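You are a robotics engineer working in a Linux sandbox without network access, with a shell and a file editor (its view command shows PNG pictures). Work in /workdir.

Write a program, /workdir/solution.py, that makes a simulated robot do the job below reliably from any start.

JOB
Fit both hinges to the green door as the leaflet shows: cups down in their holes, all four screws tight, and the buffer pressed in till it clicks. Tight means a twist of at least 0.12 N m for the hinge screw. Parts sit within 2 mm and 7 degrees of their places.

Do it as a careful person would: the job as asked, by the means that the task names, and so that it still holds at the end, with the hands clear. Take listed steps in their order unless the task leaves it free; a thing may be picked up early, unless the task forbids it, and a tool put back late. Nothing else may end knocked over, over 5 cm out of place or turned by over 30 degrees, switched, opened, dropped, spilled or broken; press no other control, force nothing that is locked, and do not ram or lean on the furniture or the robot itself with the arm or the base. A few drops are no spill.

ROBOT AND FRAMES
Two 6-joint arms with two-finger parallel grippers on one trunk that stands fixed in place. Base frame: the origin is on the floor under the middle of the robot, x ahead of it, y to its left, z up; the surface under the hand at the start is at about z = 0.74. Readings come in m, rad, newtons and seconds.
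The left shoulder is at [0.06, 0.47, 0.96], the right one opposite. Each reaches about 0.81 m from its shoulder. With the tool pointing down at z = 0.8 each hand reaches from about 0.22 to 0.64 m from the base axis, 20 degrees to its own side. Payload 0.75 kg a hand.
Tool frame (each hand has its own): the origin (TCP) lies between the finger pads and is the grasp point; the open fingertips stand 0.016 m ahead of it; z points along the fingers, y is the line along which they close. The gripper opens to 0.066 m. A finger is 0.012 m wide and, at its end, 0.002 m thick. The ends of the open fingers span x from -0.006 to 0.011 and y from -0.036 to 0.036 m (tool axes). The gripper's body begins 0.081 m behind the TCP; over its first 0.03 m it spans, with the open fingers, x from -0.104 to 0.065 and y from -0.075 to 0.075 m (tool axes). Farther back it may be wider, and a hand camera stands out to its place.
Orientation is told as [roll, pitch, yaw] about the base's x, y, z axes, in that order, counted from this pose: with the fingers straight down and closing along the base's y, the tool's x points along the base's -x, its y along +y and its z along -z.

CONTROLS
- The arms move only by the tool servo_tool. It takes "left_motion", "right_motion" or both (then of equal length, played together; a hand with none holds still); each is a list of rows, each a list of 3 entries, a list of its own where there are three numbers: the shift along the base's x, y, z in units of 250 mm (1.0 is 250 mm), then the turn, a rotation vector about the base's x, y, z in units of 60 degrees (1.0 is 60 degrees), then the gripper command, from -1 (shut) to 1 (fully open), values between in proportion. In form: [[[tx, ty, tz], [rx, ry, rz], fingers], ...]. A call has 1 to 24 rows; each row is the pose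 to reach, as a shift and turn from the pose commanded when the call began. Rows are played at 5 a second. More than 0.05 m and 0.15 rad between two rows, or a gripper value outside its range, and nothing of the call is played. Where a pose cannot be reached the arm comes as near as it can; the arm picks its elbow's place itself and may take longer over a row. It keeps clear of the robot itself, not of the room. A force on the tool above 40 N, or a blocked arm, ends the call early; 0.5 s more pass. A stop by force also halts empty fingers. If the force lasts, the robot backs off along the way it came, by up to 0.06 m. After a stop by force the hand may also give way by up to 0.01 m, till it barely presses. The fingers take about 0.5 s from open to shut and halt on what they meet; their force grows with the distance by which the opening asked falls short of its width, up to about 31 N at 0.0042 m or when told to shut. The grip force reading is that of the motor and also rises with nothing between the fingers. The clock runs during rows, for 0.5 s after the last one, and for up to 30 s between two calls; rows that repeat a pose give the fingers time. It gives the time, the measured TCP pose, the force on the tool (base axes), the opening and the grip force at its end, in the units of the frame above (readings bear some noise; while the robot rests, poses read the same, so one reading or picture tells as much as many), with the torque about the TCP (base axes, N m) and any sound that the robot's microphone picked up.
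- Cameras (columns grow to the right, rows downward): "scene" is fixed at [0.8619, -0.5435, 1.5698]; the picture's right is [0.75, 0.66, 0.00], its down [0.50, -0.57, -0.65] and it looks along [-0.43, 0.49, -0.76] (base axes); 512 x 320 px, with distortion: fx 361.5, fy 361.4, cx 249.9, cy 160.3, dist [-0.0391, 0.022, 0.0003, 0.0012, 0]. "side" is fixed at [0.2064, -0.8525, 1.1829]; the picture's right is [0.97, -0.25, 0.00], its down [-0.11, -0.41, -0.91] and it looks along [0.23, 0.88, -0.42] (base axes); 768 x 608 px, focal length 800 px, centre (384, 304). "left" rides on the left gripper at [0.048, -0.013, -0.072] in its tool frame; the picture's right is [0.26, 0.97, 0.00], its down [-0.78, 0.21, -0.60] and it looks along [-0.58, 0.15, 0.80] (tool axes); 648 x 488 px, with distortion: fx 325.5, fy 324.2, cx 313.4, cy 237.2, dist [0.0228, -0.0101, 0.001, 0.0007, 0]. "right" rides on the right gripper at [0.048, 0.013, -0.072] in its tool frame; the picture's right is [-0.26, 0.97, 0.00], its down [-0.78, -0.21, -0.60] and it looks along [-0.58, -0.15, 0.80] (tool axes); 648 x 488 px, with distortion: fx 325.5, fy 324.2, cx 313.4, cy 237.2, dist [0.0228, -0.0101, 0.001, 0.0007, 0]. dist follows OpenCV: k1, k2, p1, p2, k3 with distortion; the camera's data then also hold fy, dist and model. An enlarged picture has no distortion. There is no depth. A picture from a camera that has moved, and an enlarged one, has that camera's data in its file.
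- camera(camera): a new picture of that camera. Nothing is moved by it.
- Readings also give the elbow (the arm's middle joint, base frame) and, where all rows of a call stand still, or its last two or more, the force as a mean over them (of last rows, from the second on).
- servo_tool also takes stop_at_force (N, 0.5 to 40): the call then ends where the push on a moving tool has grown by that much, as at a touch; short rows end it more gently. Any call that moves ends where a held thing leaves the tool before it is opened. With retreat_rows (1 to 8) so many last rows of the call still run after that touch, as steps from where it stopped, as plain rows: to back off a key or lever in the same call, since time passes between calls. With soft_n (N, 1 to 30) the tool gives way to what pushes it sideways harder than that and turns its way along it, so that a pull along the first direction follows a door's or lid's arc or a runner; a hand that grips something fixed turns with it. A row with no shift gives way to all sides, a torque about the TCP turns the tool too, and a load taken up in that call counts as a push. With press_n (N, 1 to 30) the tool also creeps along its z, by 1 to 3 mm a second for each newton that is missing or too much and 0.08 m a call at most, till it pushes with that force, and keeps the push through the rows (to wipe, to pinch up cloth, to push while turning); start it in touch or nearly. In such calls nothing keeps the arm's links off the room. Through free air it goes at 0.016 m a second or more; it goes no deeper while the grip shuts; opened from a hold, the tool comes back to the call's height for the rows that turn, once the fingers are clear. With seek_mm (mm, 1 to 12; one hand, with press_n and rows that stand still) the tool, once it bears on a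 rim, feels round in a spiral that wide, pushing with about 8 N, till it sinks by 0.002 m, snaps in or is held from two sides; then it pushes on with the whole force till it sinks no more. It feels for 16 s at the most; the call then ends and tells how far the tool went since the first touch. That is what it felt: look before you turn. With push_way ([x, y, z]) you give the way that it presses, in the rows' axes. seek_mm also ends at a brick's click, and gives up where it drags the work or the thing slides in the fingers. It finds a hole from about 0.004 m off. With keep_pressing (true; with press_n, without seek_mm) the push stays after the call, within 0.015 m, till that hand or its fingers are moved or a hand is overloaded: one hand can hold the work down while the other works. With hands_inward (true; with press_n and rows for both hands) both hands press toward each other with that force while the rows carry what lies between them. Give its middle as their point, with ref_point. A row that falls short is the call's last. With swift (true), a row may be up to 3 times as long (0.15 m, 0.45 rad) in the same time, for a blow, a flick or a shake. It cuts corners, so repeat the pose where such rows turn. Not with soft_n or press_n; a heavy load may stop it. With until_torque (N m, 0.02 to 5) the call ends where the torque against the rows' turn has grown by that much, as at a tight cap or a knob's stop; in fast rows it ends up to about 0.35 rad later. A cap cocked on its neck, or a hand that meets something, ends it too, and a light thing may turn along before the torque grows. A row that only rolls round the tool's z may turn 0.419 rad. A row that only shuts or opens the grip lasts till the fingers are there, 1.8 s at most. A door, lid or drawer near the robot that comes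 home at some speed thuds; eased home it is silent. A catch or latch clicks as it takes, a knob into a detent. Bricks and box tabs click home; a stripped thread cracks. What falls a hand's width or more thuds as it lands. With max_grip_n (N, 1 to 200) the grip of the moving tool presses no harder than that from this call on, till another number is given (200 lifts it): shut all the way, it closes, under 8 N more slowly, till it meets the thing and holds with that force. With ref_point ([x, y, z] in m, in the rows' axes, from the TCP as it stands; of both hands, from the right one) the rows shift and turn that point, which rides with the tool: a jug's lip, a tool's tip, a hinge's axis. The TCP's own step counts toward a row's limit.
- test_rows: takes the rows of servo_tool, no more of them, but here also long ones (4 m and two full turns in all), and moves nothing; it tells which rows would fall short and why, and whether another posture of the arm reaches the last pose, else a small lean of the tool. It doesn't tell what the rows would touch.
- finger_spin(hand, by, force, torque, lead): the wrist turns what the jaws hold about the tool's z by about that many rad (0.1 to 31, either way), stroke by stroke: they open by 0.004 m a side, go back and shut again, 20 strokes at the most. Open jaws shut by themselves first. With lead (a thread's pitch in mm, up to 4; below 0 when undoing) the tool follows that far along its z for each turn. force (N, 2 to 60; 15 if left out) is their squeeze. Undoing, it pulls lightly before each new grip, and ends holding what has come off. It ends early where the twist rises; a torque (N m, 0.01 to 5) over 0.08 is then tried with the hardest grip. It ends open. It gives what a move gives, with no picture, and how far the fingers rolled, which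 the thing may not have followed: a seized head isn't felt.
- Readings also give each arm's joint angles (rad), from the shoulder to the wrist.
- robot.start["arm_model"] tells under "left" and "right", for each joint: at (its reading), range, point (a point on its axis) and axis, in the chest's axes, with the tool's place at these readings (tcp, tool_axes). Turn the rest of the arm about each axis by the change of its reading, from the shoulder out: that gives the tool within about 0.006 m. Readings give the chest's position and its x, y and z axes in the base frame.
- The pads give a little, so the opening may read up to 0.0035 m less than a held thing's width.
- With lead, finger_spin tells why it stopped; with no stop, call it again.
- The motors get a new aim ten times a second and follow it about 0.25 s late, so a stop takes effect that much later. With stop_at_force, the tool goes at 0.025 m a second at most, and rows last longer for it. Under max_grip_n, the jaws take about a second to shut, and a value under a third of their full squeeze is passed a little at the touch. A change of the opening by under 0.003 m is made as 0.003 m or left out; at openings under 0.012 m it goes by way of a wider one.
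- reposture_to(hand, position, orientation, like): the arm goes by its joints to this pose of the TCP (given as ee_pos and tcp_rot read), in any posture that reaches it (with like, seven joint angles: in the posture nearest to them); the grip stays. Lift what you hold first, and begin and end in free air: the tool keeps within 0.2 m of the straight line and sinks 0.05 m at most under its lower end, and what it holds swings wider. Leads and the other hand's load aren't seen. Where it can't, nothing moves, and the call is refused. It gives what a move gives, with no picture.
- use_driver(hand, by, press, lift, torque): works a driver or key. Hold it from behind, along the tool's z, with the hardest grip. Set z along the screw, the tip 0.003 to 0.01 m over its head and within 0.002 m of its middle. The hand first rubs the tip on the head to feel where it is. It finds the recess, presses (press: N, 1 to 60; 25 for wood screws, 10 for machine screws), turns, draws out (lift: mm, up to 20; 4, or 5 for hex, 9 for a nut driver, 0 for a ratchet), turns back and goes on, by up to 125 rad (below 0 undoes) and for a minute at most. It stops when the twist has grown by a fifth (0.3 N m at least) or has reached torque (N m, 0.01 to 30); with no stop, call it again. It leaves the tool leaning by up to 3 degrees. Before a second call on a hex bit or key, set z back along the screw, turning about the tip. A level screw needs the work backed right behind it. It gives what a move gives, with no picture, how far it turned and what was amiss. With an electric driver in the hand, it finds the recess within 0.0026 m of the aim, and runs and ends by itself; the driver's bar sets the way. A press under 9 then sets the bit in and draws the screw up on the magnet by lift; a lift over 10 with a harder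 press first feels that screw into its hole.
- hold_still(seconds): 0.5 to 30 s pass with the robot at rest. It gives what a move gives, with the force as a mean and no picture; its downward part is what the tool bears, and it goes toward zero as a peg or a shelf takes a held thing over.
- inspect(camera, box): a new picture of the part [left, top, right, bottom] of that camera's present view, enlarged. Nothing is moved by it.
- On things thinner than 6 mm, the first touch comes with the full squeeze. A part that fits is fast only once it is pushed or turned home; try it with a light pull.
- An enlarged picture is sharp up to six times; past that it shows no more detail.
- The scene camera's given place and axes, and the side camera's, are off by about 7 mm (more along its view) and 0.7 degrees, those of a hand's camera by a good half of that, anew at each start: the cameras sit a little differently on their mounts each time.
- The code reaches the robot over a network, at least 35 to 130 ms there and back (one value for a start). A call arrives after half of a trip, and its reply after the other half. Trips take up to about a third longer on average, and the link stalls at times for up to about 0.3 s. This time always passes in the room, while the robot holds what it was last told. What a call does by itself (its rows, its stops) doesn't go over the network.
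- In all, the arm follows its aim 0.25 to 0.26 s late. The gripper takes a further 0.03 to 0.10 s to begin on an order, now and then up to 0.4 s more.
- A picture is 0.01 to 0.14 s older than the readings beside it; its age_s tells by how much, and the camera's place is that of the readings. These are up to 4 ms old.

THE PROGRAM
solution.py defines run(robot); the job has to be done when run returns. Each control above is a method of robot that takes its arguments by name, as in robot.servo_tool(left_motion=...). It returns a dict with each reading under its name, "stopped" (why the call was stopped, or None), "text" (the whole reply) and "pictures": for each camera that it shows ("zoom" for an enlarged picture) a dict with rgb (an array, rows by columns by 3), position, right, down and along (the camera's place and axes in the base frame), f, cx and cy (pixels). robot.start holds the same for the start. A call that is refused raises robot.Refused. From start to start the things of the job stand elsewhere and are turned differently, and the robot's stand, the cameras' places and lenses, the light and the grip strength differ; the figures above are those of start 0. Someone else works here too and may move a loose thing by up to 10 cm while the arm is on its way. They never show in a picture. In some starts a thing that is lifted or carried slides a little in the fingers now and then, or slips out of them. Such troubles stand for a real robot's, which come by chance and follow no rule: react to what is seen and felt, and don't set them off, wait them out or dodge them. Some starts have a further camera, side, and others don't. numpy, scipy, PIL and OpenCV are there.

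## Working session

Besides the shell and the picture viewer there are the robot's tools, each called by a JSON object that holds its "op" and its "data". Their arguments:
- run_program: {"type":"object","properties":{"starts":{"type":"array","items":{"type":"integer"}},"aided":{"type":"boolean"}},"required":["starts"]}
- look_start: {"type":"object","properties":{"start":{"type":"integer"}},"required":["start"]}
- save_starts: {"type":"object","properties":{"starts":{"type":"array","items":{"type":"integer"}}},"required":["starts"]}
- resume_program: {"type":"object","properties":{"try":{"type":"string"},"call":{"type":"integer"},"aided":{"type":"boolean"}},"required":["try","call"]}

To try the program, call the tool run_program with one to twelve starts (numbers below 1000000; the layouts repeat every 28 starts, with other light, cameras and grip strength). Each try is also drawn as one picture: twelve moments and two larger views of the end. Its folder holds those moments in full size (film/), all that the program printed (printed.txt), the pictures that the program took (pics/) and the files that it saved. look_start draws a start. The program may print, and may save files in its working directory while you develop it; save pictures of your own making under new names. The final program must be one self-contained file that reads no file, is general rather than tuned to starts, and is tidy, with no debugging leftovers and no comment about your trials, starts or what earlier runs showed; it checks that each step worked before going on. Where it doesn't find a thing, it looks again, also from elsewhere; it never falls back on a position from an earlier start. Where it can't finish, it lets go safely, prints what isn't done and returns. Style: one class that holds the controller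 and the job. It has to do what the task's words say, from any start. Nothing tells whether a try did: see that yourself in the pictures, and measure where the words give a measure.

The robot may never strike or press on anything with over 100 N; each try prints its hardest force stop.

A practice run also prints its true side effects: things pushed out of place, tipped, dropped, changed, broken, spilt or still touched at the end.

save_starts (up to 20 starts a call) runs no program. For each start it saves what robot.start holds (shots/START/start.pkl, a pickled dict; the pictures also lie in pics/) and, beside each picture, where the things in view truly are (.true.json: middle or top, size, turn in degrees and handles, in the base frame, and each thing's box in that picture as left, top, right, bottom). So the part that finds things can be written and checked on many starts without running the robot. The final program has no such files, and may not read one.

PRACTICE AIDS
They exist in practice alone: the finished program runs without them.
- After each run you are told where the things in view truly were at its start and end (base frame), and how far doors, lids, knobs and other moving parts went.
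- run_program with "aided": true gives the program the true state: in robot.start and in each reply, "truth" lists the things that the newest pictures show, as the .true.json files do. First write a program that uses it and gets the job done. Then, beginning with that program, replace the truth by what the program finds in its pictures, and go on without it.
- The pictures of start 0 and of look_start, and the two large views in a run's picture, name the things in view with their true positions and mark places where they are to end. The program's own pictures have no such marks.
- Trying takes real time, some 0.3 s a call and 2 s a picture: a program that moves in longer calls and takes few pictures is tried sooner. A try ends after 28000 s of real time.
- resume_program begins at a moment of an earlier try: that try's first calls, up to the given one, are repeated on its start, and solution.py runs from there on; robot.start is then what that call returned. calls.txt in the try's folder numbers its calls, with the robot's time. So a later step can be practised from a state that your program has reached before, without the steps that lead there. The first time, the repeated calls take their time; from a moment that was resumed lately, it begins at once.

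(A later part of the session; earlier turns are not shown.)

```bash
cd /workdir; cat src/c_*.py src/d_*.py
```

```text
# ------------------------------------------------------------------------------------ vision

FINGER = (((-2.5, 10), (-0.7, 3), 17), ((-22, 24), (-0.7, 25), -35), ((-27, 29), (0, 30), -62))
CELL, CORNER = 0.005, np.array([0.15, -0.85])             # the plan of the table is a grid of such cells
PLAN = CORNER + CELL * np.dstack(np.meshgrid(np.arange(190), np.arange(340), indexing="ij"))


def project(picture, points):
    local = carry(inv(picture.pose), points)
    return local[..., :2] / np.maximum(local[..., 2:], 1e-3) * picture.f + picture.centre


def sight_lines(picture, pixels):
    flat = (np.asarray(pixels, float) - picture.centre) / picture.f
    return np.concatenate([flat, np.ones_like(flat[..., :1])], -1) @ picture.pose[:3, :3].T


def on_level(picture, pixels, level):
    lines, eye = sight_lines(picture, pixels), picture.pose[:3, 3]
    return eye + lines * (level - eye[2]) / np.minimum(lines[..., 2:], -1e-3)


def scale(picture, points):
    """Pixels per metre at points."""
    return picture.f / np.maximum(carry(inv(picture.pose), points)[..., 2], 0.02)


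def sample(image, pixels, nearest_pixel=False):
    pixels = np.clip(pixels, -9, 9999).astype(np.float32)
    flat = pixels.reshape(len(pixels), -1, 2)
    values = cv2.remap(image, flat[..., 0], flat[..., 1], cv2.INTER_NEAREST if nearest_pixel else cv2.INTER_LINEAR)
    return values.reshape(pixels.shape[:-1] + image.shape[2:])


def hidden(points, eye, screens):
    """Which points lie behind or within one of the convex solids, given by their planes."""
    result = np.zeros(len(points), bool)
    for planes in screens:
        height, rate = points @ planes[:, :3].T + planes[:, 3], (eye - points) @ planes[:, :3].T
        cross = -height / np.where(abs(rate) < 1e-12, 1e-12, rate)
        result |= np.where(rate < 0, cross, 0).max(1) < np.where(rate >= 0, cross, 1).min(1)
    return result


def cached(function):
    """Work a picture's derived image out once."""
    def wrapper(picture, *arguments):
        key = (function.__name__, *arguments)
        if key not in picture.cache:
            picture.cache[key] = function(picture, *arguments)
        return picture.cache[key]
    return wrapper


def finger_solids(tool, opening):
    finger = MM * np.array([[x, y, z] for xs, ys, z in FINGER for x in xs for y in ys]) + [0, opening / 2, 0]
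    return [ConvexHull(carry(tool, finger * [1, side, 1])).equations for side in (1, -1)]


@cached
def unhindered(picture):
    """Mask of the pixels that the fingers do not cover."""
    rows, columns = picture.rgb.shape[:2]
    grid = np.dstack(np.meshgrid(np.arange(2, columns, 4), np.arange(2, rows, 4)))
    eye = picture.pose[:3, 3]
    covered = hidden(eye + 0.3 * sight_lines(picture, grid).reshape(-1, 3), eye, picture.blinds)
    return cv2.resize((~covered).reshape(grid.shape[:2]).astype(np.float32), (columns, rows))


@cached
def tones(picture):
    """Green over red, green over blue and brightness, as logarithms."""
    r, g, b = np.moveaxis(np.log(cv2.GaussianBlur(picture.rgb.astype(np.float32), (0, 0), 1.0) + 12), 2, 0)
    return np.dstack([g - r, g - b, (r + g + b) / 3])


@cached
def coloured(picture, look):
    """How well each pixel has a large thing's colour, judged against the table's."""
    a, b, v = np.moveaxis(tones(picture) - picture.tint, 2, 0)
    return {"green": (a > 0.2) & (v > -0.3), "white": (a > 0.06) & (b < -0.1) & (v > -0.1),
            "orange": (a < -0.35) & (b > 0.3), "yellow": (a > -0.3) & (b > 0.55),
            "tan": (abs(a) < 0.08) * (abs(b - 0.06) < 0.12) * np.clip(v / 0.4, 0, 1)}[look].astype(np.float32)


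@cached
def salience(picture, look, size):
    """How much each pixel looks like a small thing on bare wood or on the door."""
    dots = scale(picture, on_level(picture, np.array(picture.rgb.shape[1::-1]) / 2, TABLE))
    covered = unhindered(picture) < 0.99
    tone = (tones(picture) - picture.tint)[tuple(distance_transform_edt(covered, return_indices=True)[1])]
    coarse = np.clip(tone * 100 + 128, 0, 255).astype(np.uint8)
    ground = (cv2.medianBlur(coarse, min(int(0.03 * dots) * 2 + 3, 201)) - 128.0) / 100
    (a, b, v), (da, db, dv) = np.moveaxis(ground, 2, 0), np.moveaxis(tone - ground, 2, 0)
    wood, door = (abs(a - 0.02) < 0.1) & (abs(b) < 0.13) & (v > -0.6), (a > 0.18) & (b > -0.18) & (v > -0.1)
    measure = {"brass": (wood | door) * (a + da > -0.25) * db / 0.3,
               "white": (wood | door) * (b + db < -0.1) * np.minimum(dv / 0.3, -db / 0.05),
               "orange": coloured(picture, "orange"),
               "any": wood * (da - db - 0.03) / 0.1 + door * (abs(dv) - 0.1) / 0.3}[look]
    return cv2.GaussianBlur((np.clip(measure, 0, 1) * ~covered).astype(np.float32), (0, 0), size * dots / 7)


@cached
def slopes(picture, look):
    """Gradients of the channels in which a thing of this look stands out."""
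    mix = {"any": [[0, 0, 1], [2.2, 0, 0], [0, 1.5, 0]], "green": [[2, 0, 0.6]], "brass": [[0, 0.8, 0]],
           "white": [[0, -1, 0.8]], "tan": [[0, 0, 1]]}[look]
    channels = np.dstack([tones(picture) @ np.float32(row) for row in mix])
    return [cv2.Sobel(channels, -1, *order).reshape(channels.shape) / 8 for order in ((1, 0), (0, 1))]


def contrast(look, dx, dy, nx, ny):
    """Strength of an edge with outward normal nx, ny; a thing is brighter than its surroundings in its look."""
    across, along = dx * nx + dy * ny, dy * nx - dx * ny
    strength = np.sqrt(np.maximum((across ** 2 - 3 * along ** 2).sum(-1), 0))
    return strength if look == "any" else strength * (across[..., 0] < 0)


def edges(picture, kind, pose):
    """Indices, pixels and outward normals of the edge points that face the camera."""
    eye = picture.pose[:3, 3]
    toward = carry(inv(pose), eye) - kind.points
    first, second = (toward * kind.first).sum(1) > 0, (toward * kind.second).sum(1) > 0
    index = np.flatnonzero((first != second) | (first & kind.sharp))
    if kind.flat:
        pixels = project(picture, carry(pose, kind.points[index]))
        index = index[((pixels > -20) & (pixels < np.add(picture.rgb.shape[1::-1], 20))).all(1)]
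    index = index[~hidden(skin(kind, pose, index), eye, solids(kind, pose))]
    pixels, along, out = (project(picture, carry(pose, kind.points[index] + 0.1 * MM * way))
                          for way in (0, kind.along[index], kind.outward[index]))
    normals = (along - pixels)[:, ::-1] * [1, -1]
    length = norm(normals, axis=1)
    normals *= (np.sign((normals * (out - pixels)).sum(1)) / (length + 1e-12))[:, None]
    dots = scale(picture, carry(pose, kind.points[index]))
    keep = np.flatnonzero(length > 0.03 * MM * dots)
    cell = kind.spacing * (np.median(dots) if len(dots) else 1)
    keep = keep[np.unique(np.round(np.c_[pixels[keep] / cell, normals[keep]]) @ [1e6, 1e2, 3, 1], return_index=True)[1]]
    return index[keep], pixels[keep], normals[keep]


def skin(kind, pose, index):
    """Edge points lifted just off a thing's surface."""
    return carry(pose, kind.points[index] + 0.25 * MM * (kind.first[index] + kind.second[index]))


def solids(kind, pose):
    return [planes @ inv(pose) for planes in kind.planes]


def track(picture, kind, pose, doubt, windows=(3, 2, 1, 0.6), about=None, others=()):
    """Pull a pose onto the picture's edges, which are sought within ever narrower windows (mm).

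    doubt holds the prior spread of turn and shift in the frame about.  Returns the pose, the
    share of the edges that is in sight, the share of those that fit (score), their number and
    the information matrix of the fit.
    """
    about = shift(carry(pose, kind.middle)) if about is None else about
    inner, x, prior = inv(about) @ pose, np.zeros(6), np.diag(np.asarray(doubt, float) ** -2)
    screens = [planes for other in others for planes in solids(*other)]
    for window in windows:
        index, pixels, normals = edges(picture, kind, about @ twist(x) @ inner)
        shown = len(index) and (sample(unhindered(picture), pixels) > 0.99) & ~hidden(
            skin(kind, about @ twist(x) @ inner, index), picture.pose[:3, 3], screens)
        if np.sum(shown) < 12:
            return Record(pose=pose, score=0, share=0, count=0, information=0 * prior)
        dots = np.median(scale(picture, carry(pose, kind.points[index])))
        reach = max(window * MM * dots, 2)
        steps = np.arange(-np.ceil(reach) - 1, np.ceil(reach) + 2)
        probes = pixels[:, None] + steps[:, None] * normals[:, None]
        strength = contrast(kind.look, *(sample(d, probes) for d in slopes(picture, kind.look)),
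                            normals[:, :1, None], normals[:, 1:, None])
        middle = strength[:, 1:-1]
        peaks = ((middle >= strength[:, :-2]) & (middle > strength[:, 2:]) & (middle > 0.016)
                 & (sample(unhindered(picture), probes[:, 1:-1]) > 0.99))
        merit = peaks * middle ** 0.5 * np.exp(-0.7 * (steps[1:-1] / reach) ** 2)
        found = np.flatnonzero(shown & peaks.any(1))
        best = merit[found].argmax(1)
        a, b, c = (strength[found, best + k] for k in range(3))
        targets = pixels[found] + normals[found] * (steps[best + 1] + 0.5 * (a - c) / (a - 2 * b + c))[:, None]

        def misses(x):
            points = carry(about @ twist(x) @ inner, kind.points[index[found]])
            return ((project(picture, points) - targets) * normals[found]).sum(1)

        for tightness in (0.8, 0.5, 0.35):
            miss = misses(x)
            jac = np.array([(misses(x + 1e-6 * d) - miss) / 1e-6 for d in np.eye(6)]).T
            weights = (1 + (miss / (reach * tightness)) ** 2) ** -2 / (2.0 + (0.7 * MM * dots) ** 2)
            information = jac.T @ (jac * weights[:, None])
            x = x - np.linalg.solve(information + prior, jac.T @ (weights * miss) + prior @ x)
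    fitting, weights = found[abs(misses(x)) < max(0.3 * MM * dots, 0.9)], kind.weights[index]
    return Record(pose=about @ twist(x) @ inner, count=len(fitting), information=information,
                  score=weights[fitting].sum() / max(weights[shown].sum(), 20), share=shown.mean())


def sweep(picture, kind, poses, reach, keep=4):
    """Slide each pose on its level to where its edges fit best, and return the best few."""
    dots = scale(picture, carry(poses[0], kind.middle))
    factor = min(1, 130 / kind.size / dots, 1 / (0.3 * MM * dots))
    small = Record(rgb=cv2.resize(picture.rgb, None, fx=factor, fy=factor, interpolation=cv2.INTER_AREA),
                   f=picture.f * factor, centre=(picture.centre + 0.5) * factor - 0.5, pose=picture.pose, cache={})
    rows, columns = small.rgb.shape[:2]
    shown, pad, maps = cv2.resize(unhindered(picture), (columns, rows)) > 0.99, int(reach * dots * factor) + 1, []
    for angle in circle(16):
        edge = contrast(kind.look, *slopes(small, kind.look), np.cos(angle), np.sin(angle)) * shown
        edge = cv2.dilate(np.minimum(edge / 0.06, 1).astype(np.float32), np.ones((3, 3)))
        maps.append(np.pad(edge - 0.7 * cv2.blur(edge, (15, 15)), pad))
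    results = []
    for pose in poses:
        _, pixels, normals = edges(small, kind, pose)
        votes = np.zeros((2 * pad + 1, 2 * pad + 1), np.float32)
        for i in np.linspace(0, len(pixels) - 1, min(150, len(pixels))).astype(int):
            x, y = np.round(pixels[i]).astype(int)
            if 0 <= x < columns and 0 <= y < rows:
                angle = round(np.arctan2(normals[i, 1], normals[i, 0]) * 8 / np.pi) % 16
                votes += maps[angle][y:y + 2 * pad + 1, x:x + 2 * pad + 1]
        _, best, _, at = cv2.minMaxLoc(votes)
        middle = carry(pose, kind.middle)
        moved = on_level(small, project(small, middle) + at - pad, middle[2])
        results.append((best / min(150, len(pixels) + 1), shift(moved - middle) @ pose))
    return [pose for _, pose in sorted(results, key=lambda result: -result[0])[:keep]]


def is_orange(picture, pose):
    """One if the driver's handle at this pose would cover mostly orange pixels, else less."""
    pixels = project(picture, carry(pose, HANDLE))
    seen = sample(unhindered(picture), pixels)
    return min(2 * seen @ sample(coloured(picture, "orange"), pixels) / max(seen.sum(), 6), 1)


def table_tint(pictures, sides):
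    """The table's colour, seen beside the door."""
    bare = np.array([[x, y * side, TABLE] for side in sides
                     for x in np.arange(0.4, 0.7, 0.01) for y in np.arange(0.3, 0.55, 0.01)])
    return np.median(np.vstack([sample(tones(p), project(p, bare))[sample(unhindered(p), project(p, bare)) > 0.99]
                                for p in pictures]), 0)


def stamp(pictures, look, inside, outside, headings, allowed=True):
    """Score and pose on the table of a large thing whose inside points have its colour and outside points not."""
    layers = {}
    for height in set(np.round(np.r_[inside[:, 2], outside[:, 2]], 2)):
        pixels = [project(p, np.dstack([PLAN, np.full(PLAN.shape[:2], TABLE + height)])) for p in pictures]
        seen = [sample(unhindered(p), at) for p, at in zip(pictures, pixels)]
        votes = sum(s * (2 * sample(coloured(p, look), at) - 1) for p, at, s in zip(pictures, pixels, seen))
        layers[height] = np.pad(votes / (sum(seen) + 0.8), 60)
    best, (rows, columns) = (-np.inf, None), PLAN.shape[:2]
    for angle in headings:
        total = np.zeros((rows, columns), np.float32)
        for points, weight in ((inside, 0.6 / len(inside)), (outside, -0.4 / max(len(outside), 1))):
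            for x, y, z in carry(rz(angle), points):
                i, j = round(x / CELL) + 60, round(y / CELL) + 60
                total += weight * layers[np.round(z, 2)][i:i + rows, j:j + columns]
        _, score, _, (j, i) = cv2.minMaxLoc(cv2.blur(total, (2, 2)) * allowed)
        if score > best[0]:
            best = score, shift(PLAN[i, j] - CELL / 2, TABLE) @ rz(angle)
    return best


def face(low, high, step=0.02):
    """Points on a rectangle between two corners, which may rise with x, and points just round it."""
    def grid(margin):
        xs, ys = (np.linspace(a - margin, b + margin, int((b - a) / step) + 2) for a, b in zip(low[:2], high[:2]))
        return np.array([[[x, y, np.interp(x, (low[0], high[0]), (low[2], high[2]))] for y in ys] for x in xs])
    rim = grid(0.012)
    return grid(-0.006).reshape(-1, 3), np.vstack([rim[0], rim[-1], rim[:, 0], rim[:, -1]])

# ----------------------------------------------------------------------------------- the job

class Fitter:
    """Drives the two arms and does the job.  A step that fails raises RuntimeError."""

    def __init__(self, robot):
        self.robot, self.readings = robot, dict(robot.start)
        self.rng = np.random.default_rng(0)
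        self.table = self.door = self.driver = self.block = self.unseen = None
        self.things, self.drawn = [], np.zeros(3)
        self.surveyed = self.clicked = False
        self.arms = [Record(name=name, side=side, bias=np.zeros(6), mount=np.eye(4), trim=np.zeros(6),
                            opening=OPEN, held=None, grip=None, parked=False, jolted=False, views=[], tint=None,
                            lens=robot.start["pictures"][name]) for name, side in SIDES.items()]
        for arm in self.arms:
            arm.command = forward(arm.side, self.motor_aim(arm, self.joints(arm)))

    # ---- readings

    def call(self, control, **arguments):
        try:
            reply = getattr(self.robot, control)(**arguments)
        except self.robot.Refused as refusal:
            raise RuntimeError(f"{control} was refused: {refusal}") from refusal
        self.readings.update(reply)
        self.clicked = self.clicked or "heard: click" in reply["text"]
        return reply

    def read_pose(self, arm):
        pose = shift(self.readings[arm.name + "_ee_pos"])
        pose[:3, :3] = Rotation.from_euler("xyz", self.readings[arm.name + "_tcp_rot"]).as_matrix()
        return pose @ DOWN

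    def joints(self, arm):
        """True joint angles; the pose reading refines the coarser angle readings."""
        joints = np.delete(self.readings[arm.name + "_joint angles"], 2)
        weights = np.repeat([1e4, 2e3], 3)
        jac = jacobian(arm.side, joints) * weights[:, None]
        error = offset(forward(arm.side, joints), self.read_pose(arm)) * weights
        return joints + np.linalg.solve(jac.T @ jac + np.eye(6) / 0.002 ** 2, jac.T @ error) + arm.bias

    def tool(self, arm):
        return forward(arm.side, self.joints(arm))

    def width(self, arm):
        return self.readings[arm.name + "_width"]

    # ---- moving

    def weight(self, arm, joints):
        return gravity(arm.side, joints, arm.held.kind.mass if arm.held else 0)

    def motor_aim(self, arm, joints):
        """What to ask of the soft joints so that they come to rest at these true angles."""
        return joints - arm.bias - GIVE * self.weight(arm, joints) + arm.trim

    def play(self, arm, aims):
        """Send motor aims, one a row, with rows put in where a step would be too long; returns whether all ran."""
        last, poses = nearest(arm.side, arm.command, self.joints(arm) - arm.bias), []
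        for aim in aims:
            step = offset(forward(arm.side, last), forward(arm.side, aim))
            count = int(max(norm(step[:3]) / 0.04, norm(step[3:]) / 0.12)) + 1
            poses.extend(forward(arm.side, np.linspace(last, aim, count + 1)[1:]))
            last = aim
        return all(self.servo(arm, poses[first:first + 24]) for first in range(0, len(poses), 24))

    def servo(self, arm, poses):
        """Command some poses and watch over the load; returns whether the arm could take them all."""
        steps = [offset(arm.command, pose) for pose in poses]
        rows = [[(s[:3] / 0.25).tolist(), (s[3:] / (60 * DEG)).tolist(), 2 * arm.opening / OPEN - 1] for s in steps]
        reply = self.call("servo_tool", **{arm.name + "_motion": rows})
        stopped, short = reply["stopped"], "out of reach" in reply["text"]
        arm.command, arm.jolted = poses[-1], arm.jolted or short or bool(stopped)
        if stopped:
            arm.command = self.read_pose(arm)
        elif short:
            arm.command = forward(arm.side, self.motor_aim(arm, self.joints(arm)))
        if arm.held and (self.width(arm) < 0.4 * arm.grip.width or "left the tool" in (stopped or "")):
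            thing, arm.held = arm.held, None
            pose = self.tool(arm) @ arm.grip.hold
            thing.pose, thing.lost = shift(0, 0, -self.gap(thing.kind, pose)) @ pose, True
            raise RuntimeError(f"the {thing.kind.name} left the fingers")
        if stopped:
            raise RuntimeError(f"the {arm.name} arm was stopped: {stopped}")
        return not short

    def fingers(self, arm, opening, rows=4):
        if opening != arm.opening:
            arm.opening = opening
            self.servo(arm, [arm.command] * rows)

    def follow(self, arm, path):
        arm.parked = False
        return self.play(arm, [self.motor_aim(arm, joints) for joints in [*path, path[-1]]])

    def line(self, arm, goal, step=0.015):
        """Move the tool in a straight line."""
        path, start = [self.joints(arm)], self.tool(arm)
        way = offset(start, goal)
        count = int(max(norm(way[:3]) / step, norm(way[3:]) / 0.06)) + 1
        for part in np.arange(1, count + 1) / count:
            pose = shift(start[:3, 3] + way[:3] * part) @ turn(way[3:] * part) @ shift(-start[:3, 3]) @ start
            path.append(nearest(arm.side, pose, path[-1]))
        if abs(np.diff(path, axis=0)).max() > 0.5 or path[-1][2] < ELBOW_SET + 0.1 or not self.follow(arm, path[1:]):
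            raise RuntimeError(f"a straight move is out of the {arm.name} arm's reach")

    def obstacles(self, *but):
        things = [thing for thing in [self.door, self.unseen, *self.things] if thing
                  and not any(thing is other for other in (*but, *(arm.held for arm in self.arms)))]
        return [(thing.pose @ pose, half) for thing in things for pose, half in thing.kind.boxes]

    def balls(self, arm):
        if not arm.held:
            return hand_balls(arm.opening)
        load = carry(arm.grip.hold, arm.held.kind.hull)
        return np.vstack([hand_balls(arm.grip.width), np.c_[load, np.zeros(len(load))]])

    def travel(self, arm, goal, opening=OPEN):
        """Go to a posture by a free path, with the other arm out of the way; empty fingers end so far open."""
        for other in self.arms:
            if other is not arm and goal is not PARKED:
                self.park(other)
        if not arm.held and opening < arm.opening:
            self.fingers(arm, opening)
        balls, boxes, arm.trim = self.balls(arm), self.obstacles(), np.zeros(6)
        for _ in range(4):
            corners = route(self.joints(arm), goal, lambda joints: clearance(arm.side, joints, balls, boxes), self.rng)
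            if corners is None:
                raise RuntimeError(f"the {arm.name} arm finds no free way")
            self.follow(arm, np.vstack([between(a, b, 0.09) for a, b in zip(corners, corners[1:])]))
            arrived = abs(self.joints(arm) - goal).max() < 0.15
            if arm.jolted:
                self.take_aim(arm, goal if arrived else self.joints(arm))
            if arrived:
                return self.fingers(arm, arm.opening if arm.held else opening)
        raise RuntimeError(f"the {arm.name} arm does not reach its posture")

    def take_aim(self, arm, joints):
        """Command the posture that the arm has outright, so that its commanded pose is known again."""
        aim = self.motor_aim(arm, joints)
        pose = forward(arm.side, aim)
        with suppress(RuntimeError):
            reply = self.call("reposture_to", hand=arm.name, position=pose[:3, 3].tolist(), like=np.insert(aim, 2, 0).tolist(),
                              orientation=Rotation.from_matrix((pose @ DOWN)[:3, :3]).as_euler("xyz").tolist())
            arm.jolted = bool(reply["stopped"])
            arm.command = self.read_pose(arm) if arm.jolted else pose

    def park(self, arm):
        if not arm.parked:
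            self.travel(arm, PARKED)
            arm.parked = True

    def dab(self, arm, goal, point, way=-UP, deep=0.0, gain=0.6):
        """Draw back a little and come at a pose afresh, then aim deeper if told to.

        Every joint arrives from the same side each time, so that its friction repeats, and
        the arm's trim learns from the miss.  Returns by how much the tool's point missed.
        """
        joints = nearest(arm.side, goal, self.joints(arm))
        weights = np.repeat([1, 0.05], 3)
        jac = jacobian(arm.side, joints, point) * weights[:, None]
        cure = np.linalg.solve(jac.T @ jac + 0.012 ** 2 * np.eye(6), jac.T) * weights
        ahead = cure[:, :3] @ way
        friction = MM * (np.array([5, 2, 2.5, 3, 3, 4]) + [0, 1.6, 1.6, 0, 0, 0] * abs(self.weight(arm, joints)))
        sense = np.where(ahead > -0.15, 1, -1)
        aim = self.motor_aim(arm, joints) + sense * friction
        clear = aim - (0.006 if deep else 0.004) * ahead - 2 * sense * friction * (abs(ahead) > 0.15)
        back = aim - (0.006 if deep else 0.004) * ahead - sense * (2 * friction + 0.003)
        depths = np.r_[-0.004, -0.002, np.linspace(0, deep, 1 + int(np.ceil(deep / 0.003)))]
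        self.play(arm, ([clear, clear] if deep else []) + [back, back] + [aim + ahead * depth for depth in depths])
        error = offset(self.tool(arm), goal, point)
        miss = -error[:3]
        if deep:
            error[:3] -= way * (error[:3] @ way)
        arm.trim = arm.trim + gain * cure @ error
        return miss

    def settle(self, arm, goal, point, way=-UP, tries=3):
        """Learn the arm's trim for a pose in free air; returns whether the arm gets there."""
        for gain in (1, 0.7, 0.5, 0.4)[:tries]:
            miss = norm(self.dab(arm, goal, point, way, gain=gain))
            if miss < 0.8 * MM:
                break
        return miss < 5 * MM

    def arrive(self, arm, goal, point, way, deep):
        """Dab at a pose until the point lands close to it; returns False if something is in the way."""
        blocked = 0
        for tried in range(6):
            miss = self.dab(arm, goal, point, way, deep)
            blocked = (blocked + 1) * (miss @ way < -4.5 * MM)
            if blocked > 1 or not blocked and norm(miss - (deep > 0) * way * (miss @ way)) < (1.2 + tried / 4) * MM:
                break
        return not blocked

    def push(self, arm, goal, point, force, rows=3):
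        """Hold a pose while the joints' give presses the point down with about this force."""
        joints = nearest(arm.side, goal, self.joints(arm))
        aim = self.motor_aim(arm, joints) - GIVE * jacobian(arm.side, joints, point)[2] * force
        last = nearest(arm.side, arm.command, joints - arm.bias)
        self.play(arm, [*np.linspace(last, aim, int(abs(aim - last).max() / 0.015) + 2)[1:]] + [aim] * rows)

    def bear_down(self, arm, goal, point, force, rows=3):
        """Push straight down in line with a pose, from the height that the point has; returns how far it sank."""
        before = carry(self.tool(arm), point)[2]
        self.push(arm, shift(0, 0, before - carry(goal, point)[2]) @ goal, point, force, rows)
        return before - carry(self.tool(arm), point)[2]

    def rise(self, arm, height):
        self.line(arm, shift(0, 0, height) @ self.tool(arm))

    def postures(self, arm, tools, balls, boxes, room=(0.003, 0.014)):
        """Best posture and its cost for each run of tool poses (last axis but two) in a stack."""
        joints, cost = inverse(arm.side, tools)
        cost = cost.mean(-1) / 2 + cost[..., 0] / 2
        cost[abs(joints - joints[..., :1, :]).max((-1, -2)) > 0.7] = np.inf
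        usable = np.isfinite(cost)
        if usable.any() and boxes:
            space = np.hstack([clearance(arm.side, part, balls, boxes).min(-1)
                               for part in np.array_split(joints[usable], usable.sum() // 500 + 1)])
            cost[usable] += shortfall(space, room[1], room[0])
        cost += 0.06 * abs(joints[..., 0, :] - self.joints(arm)).sum(-1) + 0.08 * abs(joints[..., 0, 3])
        return np.where((cost[0] <= cost[1])[..., None, None], *joints), cost.min(0)
```

```bash
cd /workdir; cat src/e_*.py
```

```text
    # ---- looking

    def snapshot(self, camera, box):
        data = self.call("inspect", camera=camera, box=box.astype(int).tolist())["pictures"]["zoom"]
        pose = shift(data["position"])
        u, _, v = np.linalg.svd(np.array([data["right"], data["down"], data["along"]]).T)
        pose[:3, :3] = u @ v
        return Record(rgb=np.asarray(data["rgb"]), f=data["f"], centre=np.array([data["cx"], data["cy"]]),
                      pose=pose, blinds=[], cache={})

    def picture(self, arm, point=None, size=None):
        """A picture from a hand's camera, enlarged to a field of some size round a point."""
        rows, columns = arm.lens["rgb"].shape[:2]
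        width, middle = columns, np.array([columns, rows]) / 2
        if point is not None:
            x, y, z = carry(inv(self.tool(arm) @ arm.mount @ CAMERA[arm.name]), point)
            if z < 0.02:
                raise RuntimeError("the place to be seen is not before the camera")
            middle = np.array([x, y]) / z * arm.lens["f"] + [arm.lens["cx"], arm.lens["cy"]]
            width = np.clip(arm.lens["f"] * size / z * columns / rows, columns / 6, columns)
        span = np.array([width, width * rows / columns])
        corner = np.clip(middle - span / 2, 0, [columns, rows] - span)
        picture = self.snapshot(arm.name, np.r_[corner, corner + span])
        picture.read = nearest(arm.side, picture.pose @ inv(CAMERA[arm.name]), self.joints(arm) - arm.bias)
        picture.opening, picture.tint = self.width(arm) + (0.002 if arm.held else 0), arm.tint
        return self.place_picture(arm, picture)

    def overview(self):
        """A picture of the whole table from the fixed camera."""
        picture = self.snapshot("scene", np.r_[0, 0, self.robot.start["pictures"]["scene"]["rgb"].shape[1::-1]])
        picture.tint = table_tint([picture], SIDES.values())
        return picture

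    def place_picture(self, arm, picture):
        picture.tool = forward(arm.side, picture.read + arm.bias)
        picture.pose = picture.tool @ arm.mount @ CAMERA[arm.name]
        picture.blinds = finger_solids(picture.tool, picture.opening)
        return picture

    def viewpoint(self, arm, point, distance, tilts, azimuths=circle(12), roll=None, chance=0.0, but=None):
        """Cost and posture of the best view of a point between the open fingertips; the first tilt is the best."""
        looks = np.array([shift(point) @ rz(a) @ ry(-t * DEG) @ DOWN for a in azimuths for t in tilts])
        extra = np.tile(abs(np.subtract(tilts, tilts[0])) / 30, len(azimuths)) + chance * self.rng.random(len(looks))
        lines = spread(looks, np.outer(np.arange(0.012, distance, 0.012), -UP))
        for box in self.obstacles(but, self.unseen):
            extra += 2 * (box_distance(lines, *box).min(1) < 0.002)
        sight = inv(arm.mount @ CAMERA[arm.name] @ rx(7 * DEG) @ shift(0, 0, distance))
        tools = looks[:, None] @ np.array([rz(angle) @ sight for angle in circle(16)])
        joints, cost = self.postures(arm, tools[:, :, None], hand_balls(OPEN), self.obstacles(), (0.015, 0.04))
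        cost += extra[:, None] + (0 if roll is None else 0.5 * abs(joints[:, :, 0, 5] - roll))
        best = np.unravel_index(cost.argmin(), cost.shape)
        return cost[best], joints[best][0]

    def look_from_above(self, point, tilts=(10, 0, 25, 40, 55), closest=0.22, **options):
        """Bring the best placed camera over a point; returns its arm."""
        views = [(*self.viewpoint(arm, point, distance, tilts, **options), arm, extra)
                 for arm in self.arms if not arm.held for distance, extra in ((closest, 0), (closest + 0.08, 0.4), (0.42, 1))]
        cost, joints, arm, _ = min(views, key=lambda view: view[0] + view[3] + 0.5 * view[2].parked)
        if not np.isfinite(cost):
            raise RuntimeError("a place cannot be seen from anywhere")
        self.travel(arm, joints)
        return arm

    def add_view(self, arm, point, distance, tilts, azimuths, roll):
        cost, joints = self.viewpoint(arm, point, distance, tilts, np.multiply(azimuths, DEG * arm.side), roll)
        if np.isfinite(cost):
            self.travel(arm, joints)
            arm.views.append(self.picture(arm))

    def calibrate(self, passes):
        """Fit the joints' bias, the cameras' mounts and the door's pose to all views of the door."""
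        spread_of = np.r_[0.02, 0.008, 0.012, 0.05, 0.03, 0.04, [0.005] * 3, [0.004] * 3]
        slop = np.diag(np.repeat([0.002, 0.0005], 3) ** 2)
        for windows in passes:
            sights = []
            for k, arm in enumerate(self.arms):
                for view in arm.views:
                    fit = track(view, DOOR, self.door.pose, np.repeat([0.04, 0.012], 3), windows, view.pose)
                    if fit.count > 60 and fit.score > 0.35:
                        values, vectors = np.linalg.eigh(fit.information @ inv(np.eye(6) + slop @ fit.information))
                        sights.append((k, view.read, inv(fit.pose) @ view.pose,
                                       (vectors * np.sqrt(np.maximum(values, 0))).T))
            if any(sum(sight[0] == k for sight in sights) < 2 for k in (0, 1)):
                raise RuntimeError("the door's edges are not seen well enough")

            def door(x):
                return shift(x[24:26], TABLE + BOARD) @ rz(x[26])

            def misses(x):
                rows = []
                for k, read, camera, weights in sights:
                    arm, own = self.arms[k], x[12 * k:12 * k + 12]
                    eye = forward(arm.side, read + own[:6]) @ twist(own[6:]) @ CAMERA[arm.name]
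                    miss = weights @ untwist(inv(eye) @ door(x) @ camera)
                    size = miss @ miss / 9 + 1e-9
                    rows.append(miss * np.sqrt(np.log1p(size) / size))
                return np.concatenate(rows + [x[:12] / spread_of, x[12:24] / spread_of])

            guess = np.hstack([np.r_[arm.bias, untwist(arm.mount)] for arm in self.arms]
                              + [self.door.pose[:2, 3], heading(self.door.pose)])
            x = least_squares(misses, guess, x_scale=0.01, ftol=1e-4).x
            self.door.pose = door(x)
            for arm, own in zip(self.arms, (x[:12], x[12:24])):
                arm.bias, arm.mount = own[:6], twist(own[6:])
                for view in arm.views:
                    self.place_picture(arm, view)

    def first_sight(self):
        """From the views taken so far: the table's colour, the door, and a first calibration."""
        for arm in self.arms:
            arm.tint = table_tint(arm.views, [arm.side])
            for view in arm.views:
                view.tint = arm.tint
        score, pose = stamp(self.views(), "green",
                            *face((-0.13, -0.1985, BOARD), (0.13, 0.1985, BOARD)), circle(72)[:36] - np.pi / 2)
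        if score < 0.3:
            raise RuntimeError("the door is not in sight")
        self.door = new(DOOR, pose @ shift(0, 0, BOARD))
        self.calibrate([(50, 35, 20, 10, 5, 3), (16, 8, 4, 2), (5, 3, 1.5)])
        self.table = self.door.pose

    def level(self, points, margin=0.0):
        """Height of the surface under points (x, y), with the door and the blocks taken wider by a margin."""
        height = np.full(np.shape(points)[:-1], TABLE)
        for thing in [self.door, *self.things]:
            if thing.kind.flat:
                local = (points - thing.pose[:2, 3]) @ thing.pose[:2, :2]
                height[(abs(local) < thing.kind.corners.max(0)[:2] + margin).all(-1)] = TABLE + BOARD
                for well in thing.kind.wells:
                    height[norm(local - well[:2], axis=-1) < CUP_RADIUS - margin] -= CUP_DEPTH
        return height

    def gap(self, kind, pose):
        """How far a pose floats over the surface, or below zero, how far it is sunk into it."""
        points = carry(pose, kind.points)
        least, most = ((points[:, 2] - self.level(points[:, :2], margin)).min() for margin in (0.006, -0.006))
        return np.clip(0, least, most)

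    def ground(self, picture, kind, pose):
        """The pose slid along its line of sight until it touches the surface."""
        middle = carry(pose, kind.middle)
        return shift(on_level(picture, project(picture, middle), middle[2] - self.gap(kind, pose)) - middle) @ pose

    def suspects(self, kind, pictures, but=None):
        """Places that look like a thing of this kind and hold nothing known, with their merits."""
        points = np.dstack([PLAN, self.level(PLAN) + kind.size / 7])
        tall = [planes for thing in self.things if thing.kind is LEAFLET for planes in solids(LEAFLET, thing.pose)]
        pixels = [project(picture, points) for picture in pictures]
        seen = [sample(unhindered(picture), at) * ~hidden(points.reshape(-1, 3), picture.pose[:3, 3], tall).reshape(at.shape[:2])
                for picture, at in zip(pictures, pixels)]
        merit = sum(weight * sample(salience(picture, "orange" if kind is DRIVER else kind.look, kind.size), at)
                    for picture, at, weight in zip(pictures, pixels, seen)) / (sum(seen) + 0.3)
        around = np.ones((int(kind.size / CELL / 3) * 2 + 5,) * 2)
        peaks = (merit > 0.05) & (merit == cv2.dilate(merit, around)) & self.on_table(points)
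        points, merit = points[peaks], merit[peaks]
        for thing in self.things:
            if thing is not but and not thing.kind.flat:
                for pose, half in thing.kind.boxes:
                    merit *= box_distance(points, thing.pose @ pose, half) > 0.008
        return [(merit[i], points[i]) for i in np.argsort(-merit) if merit[i] > 0]

    def on_table(self, points):
        x, y, _ = np.moveaxis(carry(inv(self.table), points), -1, 0)
        return (x > -0.2) & (x < 0.45) & (abs(y) < 0.59)

    def follow_edges(self, picture, thing, pose, doubt, windows):
        """Track a thing in a picture, with regard to what may stand before it."""
        others = [(other.kind, other.pose) for other in [self.door, *self.things] if other is not thing
                  and other.kind.size > 0.05 and not other.lost and norm(other.pose[:2, 3] - pose[:2, 3]) < 0.3]
        fit = track(picture, thing.kind, pose, doubt, windows, others=others)
        if thing.kind is DRIVER:
            fit.score *= is_orange(picture, fit.pose)
        return fit

    def best_fit(self, picture, thing, poses, loose=1.0):
        """The best fit to a picture from some first guesses, as a score and a pose.

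        A usual way of resting is preferred, and a pose that floats or sinks counts for less.
        """
        kind = thing.kind
        windows = np.array([3, 2, 1.3, 0.8, 0.6]) * kind.reach

        def fits(poses, tilt, height):
            doubt = np.r_[tilt, tilt, 0.15, 0.005, 0.005, height] * loose
            return [self.follow_edges(picture, thing, pose, doubt, windows) for pose in poses]

        def merit(fit):
            return fit.score * min(fit.share / (0.35 if loose > 1 else 0.1), 1) - min(25 * max(abs(self.gap(kind, fit.pose)) - 0.002, 0), 0.3)

        def rested(poses):
            return [self.ground(picture, kind, pose) for pose in (at_rest(kind, pose) for pose in poses) if pose is not None]

        free = sorted(fits(poses, 0.05, 0.003), key=merit)[-3:]
        seated = fits(rested(poses + [fit.pose for fit in free]), 0.003, 0.0007)
        for _ in range(3 * (kind is HINGE and loose > 1)):
            best = max(free, key=merit).pose
            pivot = shift(best[:3, 3])
            free += fits([self.ground(picture, kind, pivot @ rz(a) @ ry(0.13) @ rz(-a) @ inv(pivot) @ best)
                          for a in circle(6)], 0.05, 0.002)
        return max([(merit(fit), fit.pose) for fit in seated] + [(merit(fit) - 0.08, fit.pose) for fit in free],
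                   key=lambda result: result[0])

    def refine(self, picture, thing):
        """Correct a thing's pose from a picture; returns whether it is about where it was thought to be."""
        kind, pivot = thing.kind, shift(carry(thing.pose, thing.kind.middle))
        thing.score, pose = self.best_fit(picture, thing, [thing.pose])
        if thing.score < kind.least + 0.15:
            poses = [pivot @ rz(angle * DEG) @ inv(pivot) @ thing.pose for angle in both_ways(0, 8, 16)[1:]]
            thing.score, pose = max((thing.score, pose), self.best_fit(picture, thing, sweep(picture, kind, poses, 0.01, 3)),
                                    key=lambda fit: fit[0])
        if thing.score > kind.least:
            thing.pose = pose
        return thing.score > kind.least

    def examine(self, arm, thing, point, picture=None):
        """Look closely round a point for a thing, resting in a usual way or leaning on something."""
        kind, (score, pose) = thing.kind, (0, None)
        reach = 0.012 + kind.size / 4
        picture = picture or self.picture(arm, point, kind.size + 2 * reach)
        known = [carry(other.pose, kind.middle) for other in self.things if other.kind is kind and other is not thing]
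        for group in (kind.rests, kind.leanings, kind.rests):
            poses = [resting(kind, rz(angle) @ attitude, *point[:2], self.level(point[:2], -kind.size / 9))
                     for attitude in group for angle in circle(36)]
            poses = [pose for pose in (sweep(picture, kind, poses, reach, 12) if poses and score < 0.6 else ())
                     if all(norm(carry(pose, kind.middle) - middle) > kind.size / 3 for middle in known)]
            if poses:
                score, pose = max((score, pose), self.best_fit(picture, thing, poses, 2.0), key=lambda fit: fit[0])
            if score > 0.3:
                point = carry(pose, kind.middle)
        thing.score = score
        if score > kind.least:
            thing.pose = pose
        return score > kind.least

    def confirm(self, thing, sure=0.55):
        """Take a second look, from another side, at a thing that fitted only fairly."""
        middle = carry(thing.pose, thing.kind.middle)
        thing.lost = not self.on_table(middle) or thing.score < sure and not (
            self.examine(self.look_from_above(middle, (25, 10, 40), chance=1.0, but=thing), thing, middle)
            and norm(carry(thing.pose, thing.kind.middle) - middle) < 0.008)
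        return not thing.lost

    def find(self, kind, count):
        """Find so many things of a kind, looking closely at the likeliest places in the views so far."""
        refuted = []
        for attempt in range(12 + 2 * count):
            if sum(thing.kind is kind for thing in self.things) == count:
                return
            suspects = [(merit * (0.3 if self.on_door(point) else 1), point) for merit, point in
                        self.suspects(kind, self.views())
                        if all(norm(point - other) > 0.02 for other in refuted)]
            if not suspects or attempt > count + 3 and attempt % 2:
                place = carry(self.door.pose, self.rng.uniform([-0.15, -0.5, -BOARD], [0.25, 0.5, -BOARD]))
                arm = self.look_from_above(place, chance=1.0)
                arm.views.append(self.picture(arm))
                continue
            point, thing = max(suspects, key=lambda suspect: suspect[0])[1], new(kind, None)
            if self.examine(self.look_from_above(point), thing, point) and self.confirm(thing):
                self.things.append(thing)
            else:
                refuted.append(point)
        raise RuntimeError(f"a {kind.name} is not found")

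    def on_door(self, point):
        return (abs(carry(inv(self.door.pose), point)) < DOOR.corners.max(0) + [0, 0, 1])[:3].all()

    def views(self):
        return [view for arm in self.arms for view in arm.views]

    def find_furniture(self, overview):
        """Add the leaflet, the blocks and the driver to the known things."""
        views = self.views()
        behind = PLAN[..., 0] > self.door.pose[0, 3] + 0.13
        for kind, points, headings, allowed in (
                (LEAFLET, face((0, -0.204, 0), (0.148, 0.204, 0.267), 0.03), np.arange(-30, 31, 5) * DEG, behind),
                (HINGE_BLOCK, face((-0.1, -0.055, BOARD), (0.1, 0.055, BOARD)), circle(48)[:24], True),
                (SCREW_BLOCK, face((-0.07, -0.045, BOARD), (0.07, 0.045, BOARD)), circle(48)[:24], True)):
            score, pose = stamp(views, kind.look, *points, headings, allowed)
            if score > 0.2:
                self.things.append(new(kind, pose))
        self.block, self.driver = new(TOOL_BLOCK, None), new(DRIVER, None)
        self.spot_driver(views + [overview])
        self.things += [self.block, self.driver]

    def spot_driver(self, views):
        """Place the tool block by the orange handle and the yellow one that stand in it."""
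        score, at = stamp(views, "orange", HANDLE + 0.006 * UP, HANDLE[:0], [0])
        near = abs(norm(PLAN - at[:2, 3], axis=2) - 0.084) < 0.02
        dx, dy = (at - stamp(views, "yellow", HANDLE * [0.5, 0.5, 0.8] + 0.015 * UP, HANDLE[:0], [0], near)[1])[:2, 3]
        if score < 0.1:
            raise RuntimeError("the electric driver is not in sight")
        self.block.pose = self.driver.pose = at @ shift(0, 0, 0.006) @ rz(np.arctan2(-dx, dy))

    def align_furniture(self):
        """Fit the leaflet and the flat blocks to their edges in all views."""
        for thing in self.things:
            if thing.kind.flat or thing.kind is LEAFLET:
                for window, doubt in ((16, 0.004), (6, 0.0015)):
                    for view in self.views():
                        fit = track(view, thing.kind, thing.pose, [1e-5, 1e-5, 4 * doubt, doubt, doubt, 1e-5], [window, window / 2])
                        if fit.count > 25 and fit.score > 0.4:
                            thing.pose = fit.pose

    def find_driver(self, views):
        """See the driver closely as it stands in its block, beginning with some wide views."""
        for attempt in range(5):
            if views:
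                self.spot_driver(views)
            middle = carry(self.driver.pose, DRIVER.middle)
            arm = self.look_from_above(middle, (45, 55, 35), chance=attempt, but=self.driver, closest=0.3)
            picture = self.picture(arm, middle - 0.03 * UP, 0.3)
            poses = sweep(picture, DRIVER, rolled(self.driver.pose, range(-32, 33, 8)), 0.025, 6)
            fits = [track(picture, DRIVER, pose, [0.02, 0.02, 0.15, 0.01, 0.01, 0.002], (5, 3, 2, 1),
                          others=[(TOOL_BLOCK, pose)]) for pose in poses]
            fit = max(fits, key=lambda fit: fit.score * is_orange(picture, fit.pose))
            self.driver.score = fit.score
            if fit.score * is_orange(picture, fit.pose) > DRIVER.least and fit.share > 0.4:
                self.driver.pose, self.driver.lost = fit.pose, False
                return self.find_block(picture, shift(fit.pose[:2, 3], TABLE + 0.006) @ rz(heading(fit.pose)))
            views = views + [self.picture(arm), self.overview()]
        raise RuntimeError("the electric driver is not seen well enough")

    def find_block(self, picture, pose):
        """Turn the tool block about the driver to where its edges fit best."""
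        fits = [track(picture, BLOCK_ALONE, guess, [1e-4, 1e-4, 0.1, 0.002, 0.002, 0.001], (6, 4, 2, 1), pose, [(DRIVER, pose)])
                for guess in rolled(pose, range(-30, 31, 6))]
        fit = max(fits, key=lambda fit: fit.score)
        self.block.pose, self.block.score = fit.pose if fit.score > 0.3 else pose, fit.score

    def survey(self):
        """Look the table over, calibrate both arms on the door, and find all the parts."""
        self.unseen, self.things = unseen(0.26), []
        for arm in self.arms:
            arm.views, arm.bias, arm.mount = [], np.zeros(6), np.eye(4)
            self.park(arm)
        overview = self.overview()
        for arm in self.arms:
            for x, y, azimuth, tilt, roll in SURVEY:
                self.add_view(arm, [x, y * arm.side, TABLE], 0.42, [tilt], [azimuth], roll)
        self.first_sight()
        self.find_furniture(overview)
        self.unseen = unseen(0.09)
        for arm in self.arms[::-1]:
            for x, y, tilt, roll in CLOSER:
                self.add_view(arm, carry(self.door.pose, [x, y * arm.side, 0]), 0.3, [tilt, tilt - 10, tilt + 10], range(-90, 1, 15), roll)
        self.calibrate([(16, 8, 4, 2), (5, 3, 1.5)])
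        self.align_furniture()
        self.find_driver(self.views() + [overview])
        self.find(HINGE, 2)
        self.unseen = None
        self.find(SCREW, 4)
        self.find(BUFFER, 1)
        self.surveyed = self.driver.fast = True
        for arm in self.arms:
            arm.views = []

    def find_again(self, thing):
        """Search ever wider round the place where a thing was last known to be."""
        thing.lost = True
        if thing is self.driver and thing.pose[2, 2] > 0.9 and thing.pose[2, 3] < TABLE + 0.012:
            return self.find_driver([])
        known, last, refuted = thing.pose, carry(thing.pose, thing.kind.middle), []
        last[2] = self.level(last[:2]) + thing.kind.size / 7
        for attempt in range(8):
            place = last + np.r_[self.rng.normal(0, 0.03 * attempt, 2), 0]
            arm = self.look_from_above(place, chance=attempt / 2, but=thing)
            if attempt == 0 and self.examine(arm, thing, place) and self.confirm(thing):
                return
            suspects = [(merit - norm(point - last), point) for merit, point in self.suspects(thing.kind, [self.picture(arm)], thing)
                        if sum(norm(point - other) < 0.02 for other in refuted) < 2]
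            for _, point in sorted(suspects, key=lambda suspect: -suspect[0])[:3]:
                if self.examine(arm, thing, point) and self.confirm(thing, 0.7):
                    return
                refuted.append(point)
            thing.pose = known
        raise RuntimeError(f"a {thing.kind.name} is not found again")

    def move_door(self, pose):
        """Take note of the door's pose, and carry along what is on it."""
        riding = [thing for thing in self.things if not thing.kind.flat and self.on_door(carry(thing.pose, thing.kind.middle))]
        for thing in riding:
            thing.pose = pose @ inv(self.door.pose) @ thing.pose
        self.door.pose = pose

    def fit_door(self, picture, point, loose=1.0, screens=()):
        """Correct the door's pose near a point, by its own edges and those of the hinges in it."""
        hinges = [thing.seat for thing in self.things if thing.kind is HINGE and thing.seat is not None]
        whole = shape("door", "any", DOOR.parts + [carry(seat, part) for seat in hinges for part in HINGE.parts],
                      DOOR.marks + [(carry(seat, line), up) for seat in hinges for line, up in HINGE.marks],
                      0.001, flat=True)
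        others = [*screens] + [(arm.held.kind, self.tool(arm) @ arm.grip.hold) for arm in self.arms if arm.held]
        others += [(thing.kind, thing.pose) for thing in self.things if thing.kind is SCREW and thing.seat is not None]
        start = shift(0, 0, TABLE + BOARD - self.door.pose[2, 3]) @ self.door.pose
        fit = track(picture, whole, start, np.r_[1e-4, 1e-4, 0.012 * loose, 0.004 * loose, 0.004 * loose, 0.0008],
                    np.array([5, 3.5, 2, 1.2, 0.7]) * [loose, loose, loose ** 0.5, 1, 1], shift(point), others)
        self.door.score = fit.score if fit.count > 50 else 0
        if self.door.score > 0.4:
            self.move_door(shift(fit.pose[:3, 3]) @ rz(heading(fit.pose)))
        return self.door.score > 0.4

    def find_door(self):
        """Find the door afresh from above."""
        for attempt in range(3):
            pictures = []
            for arm in self.arms:
                cost, joints = self.viewpoint(arm, self.door.pose[:3, 3], 0.42, (15, 30, 45), chance=attempt)
                if np.isfinite(cost) and not arm.held:
                    self.travel(arm, joints)
                    pictures.append(self.picture(arm))
            score, pose = stamp(pictures, "green", *face((-0.13, -0.1985, BOARD), (0.13, 0.1985, BOARD)),
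                                heading(self.door.pose) + np.arange(-45, 46, 3) * DEG)
            if score > 0.25:
                self.move_door(pose @ shift(0, 0, BOARD))
                if all([self.fit_door(picture, self.door.pose[:3, 3], 3.0) for picture in pictures]):
                    self.door.lost = False
                    return
        raise RuntimeError("the door is not found again")
```

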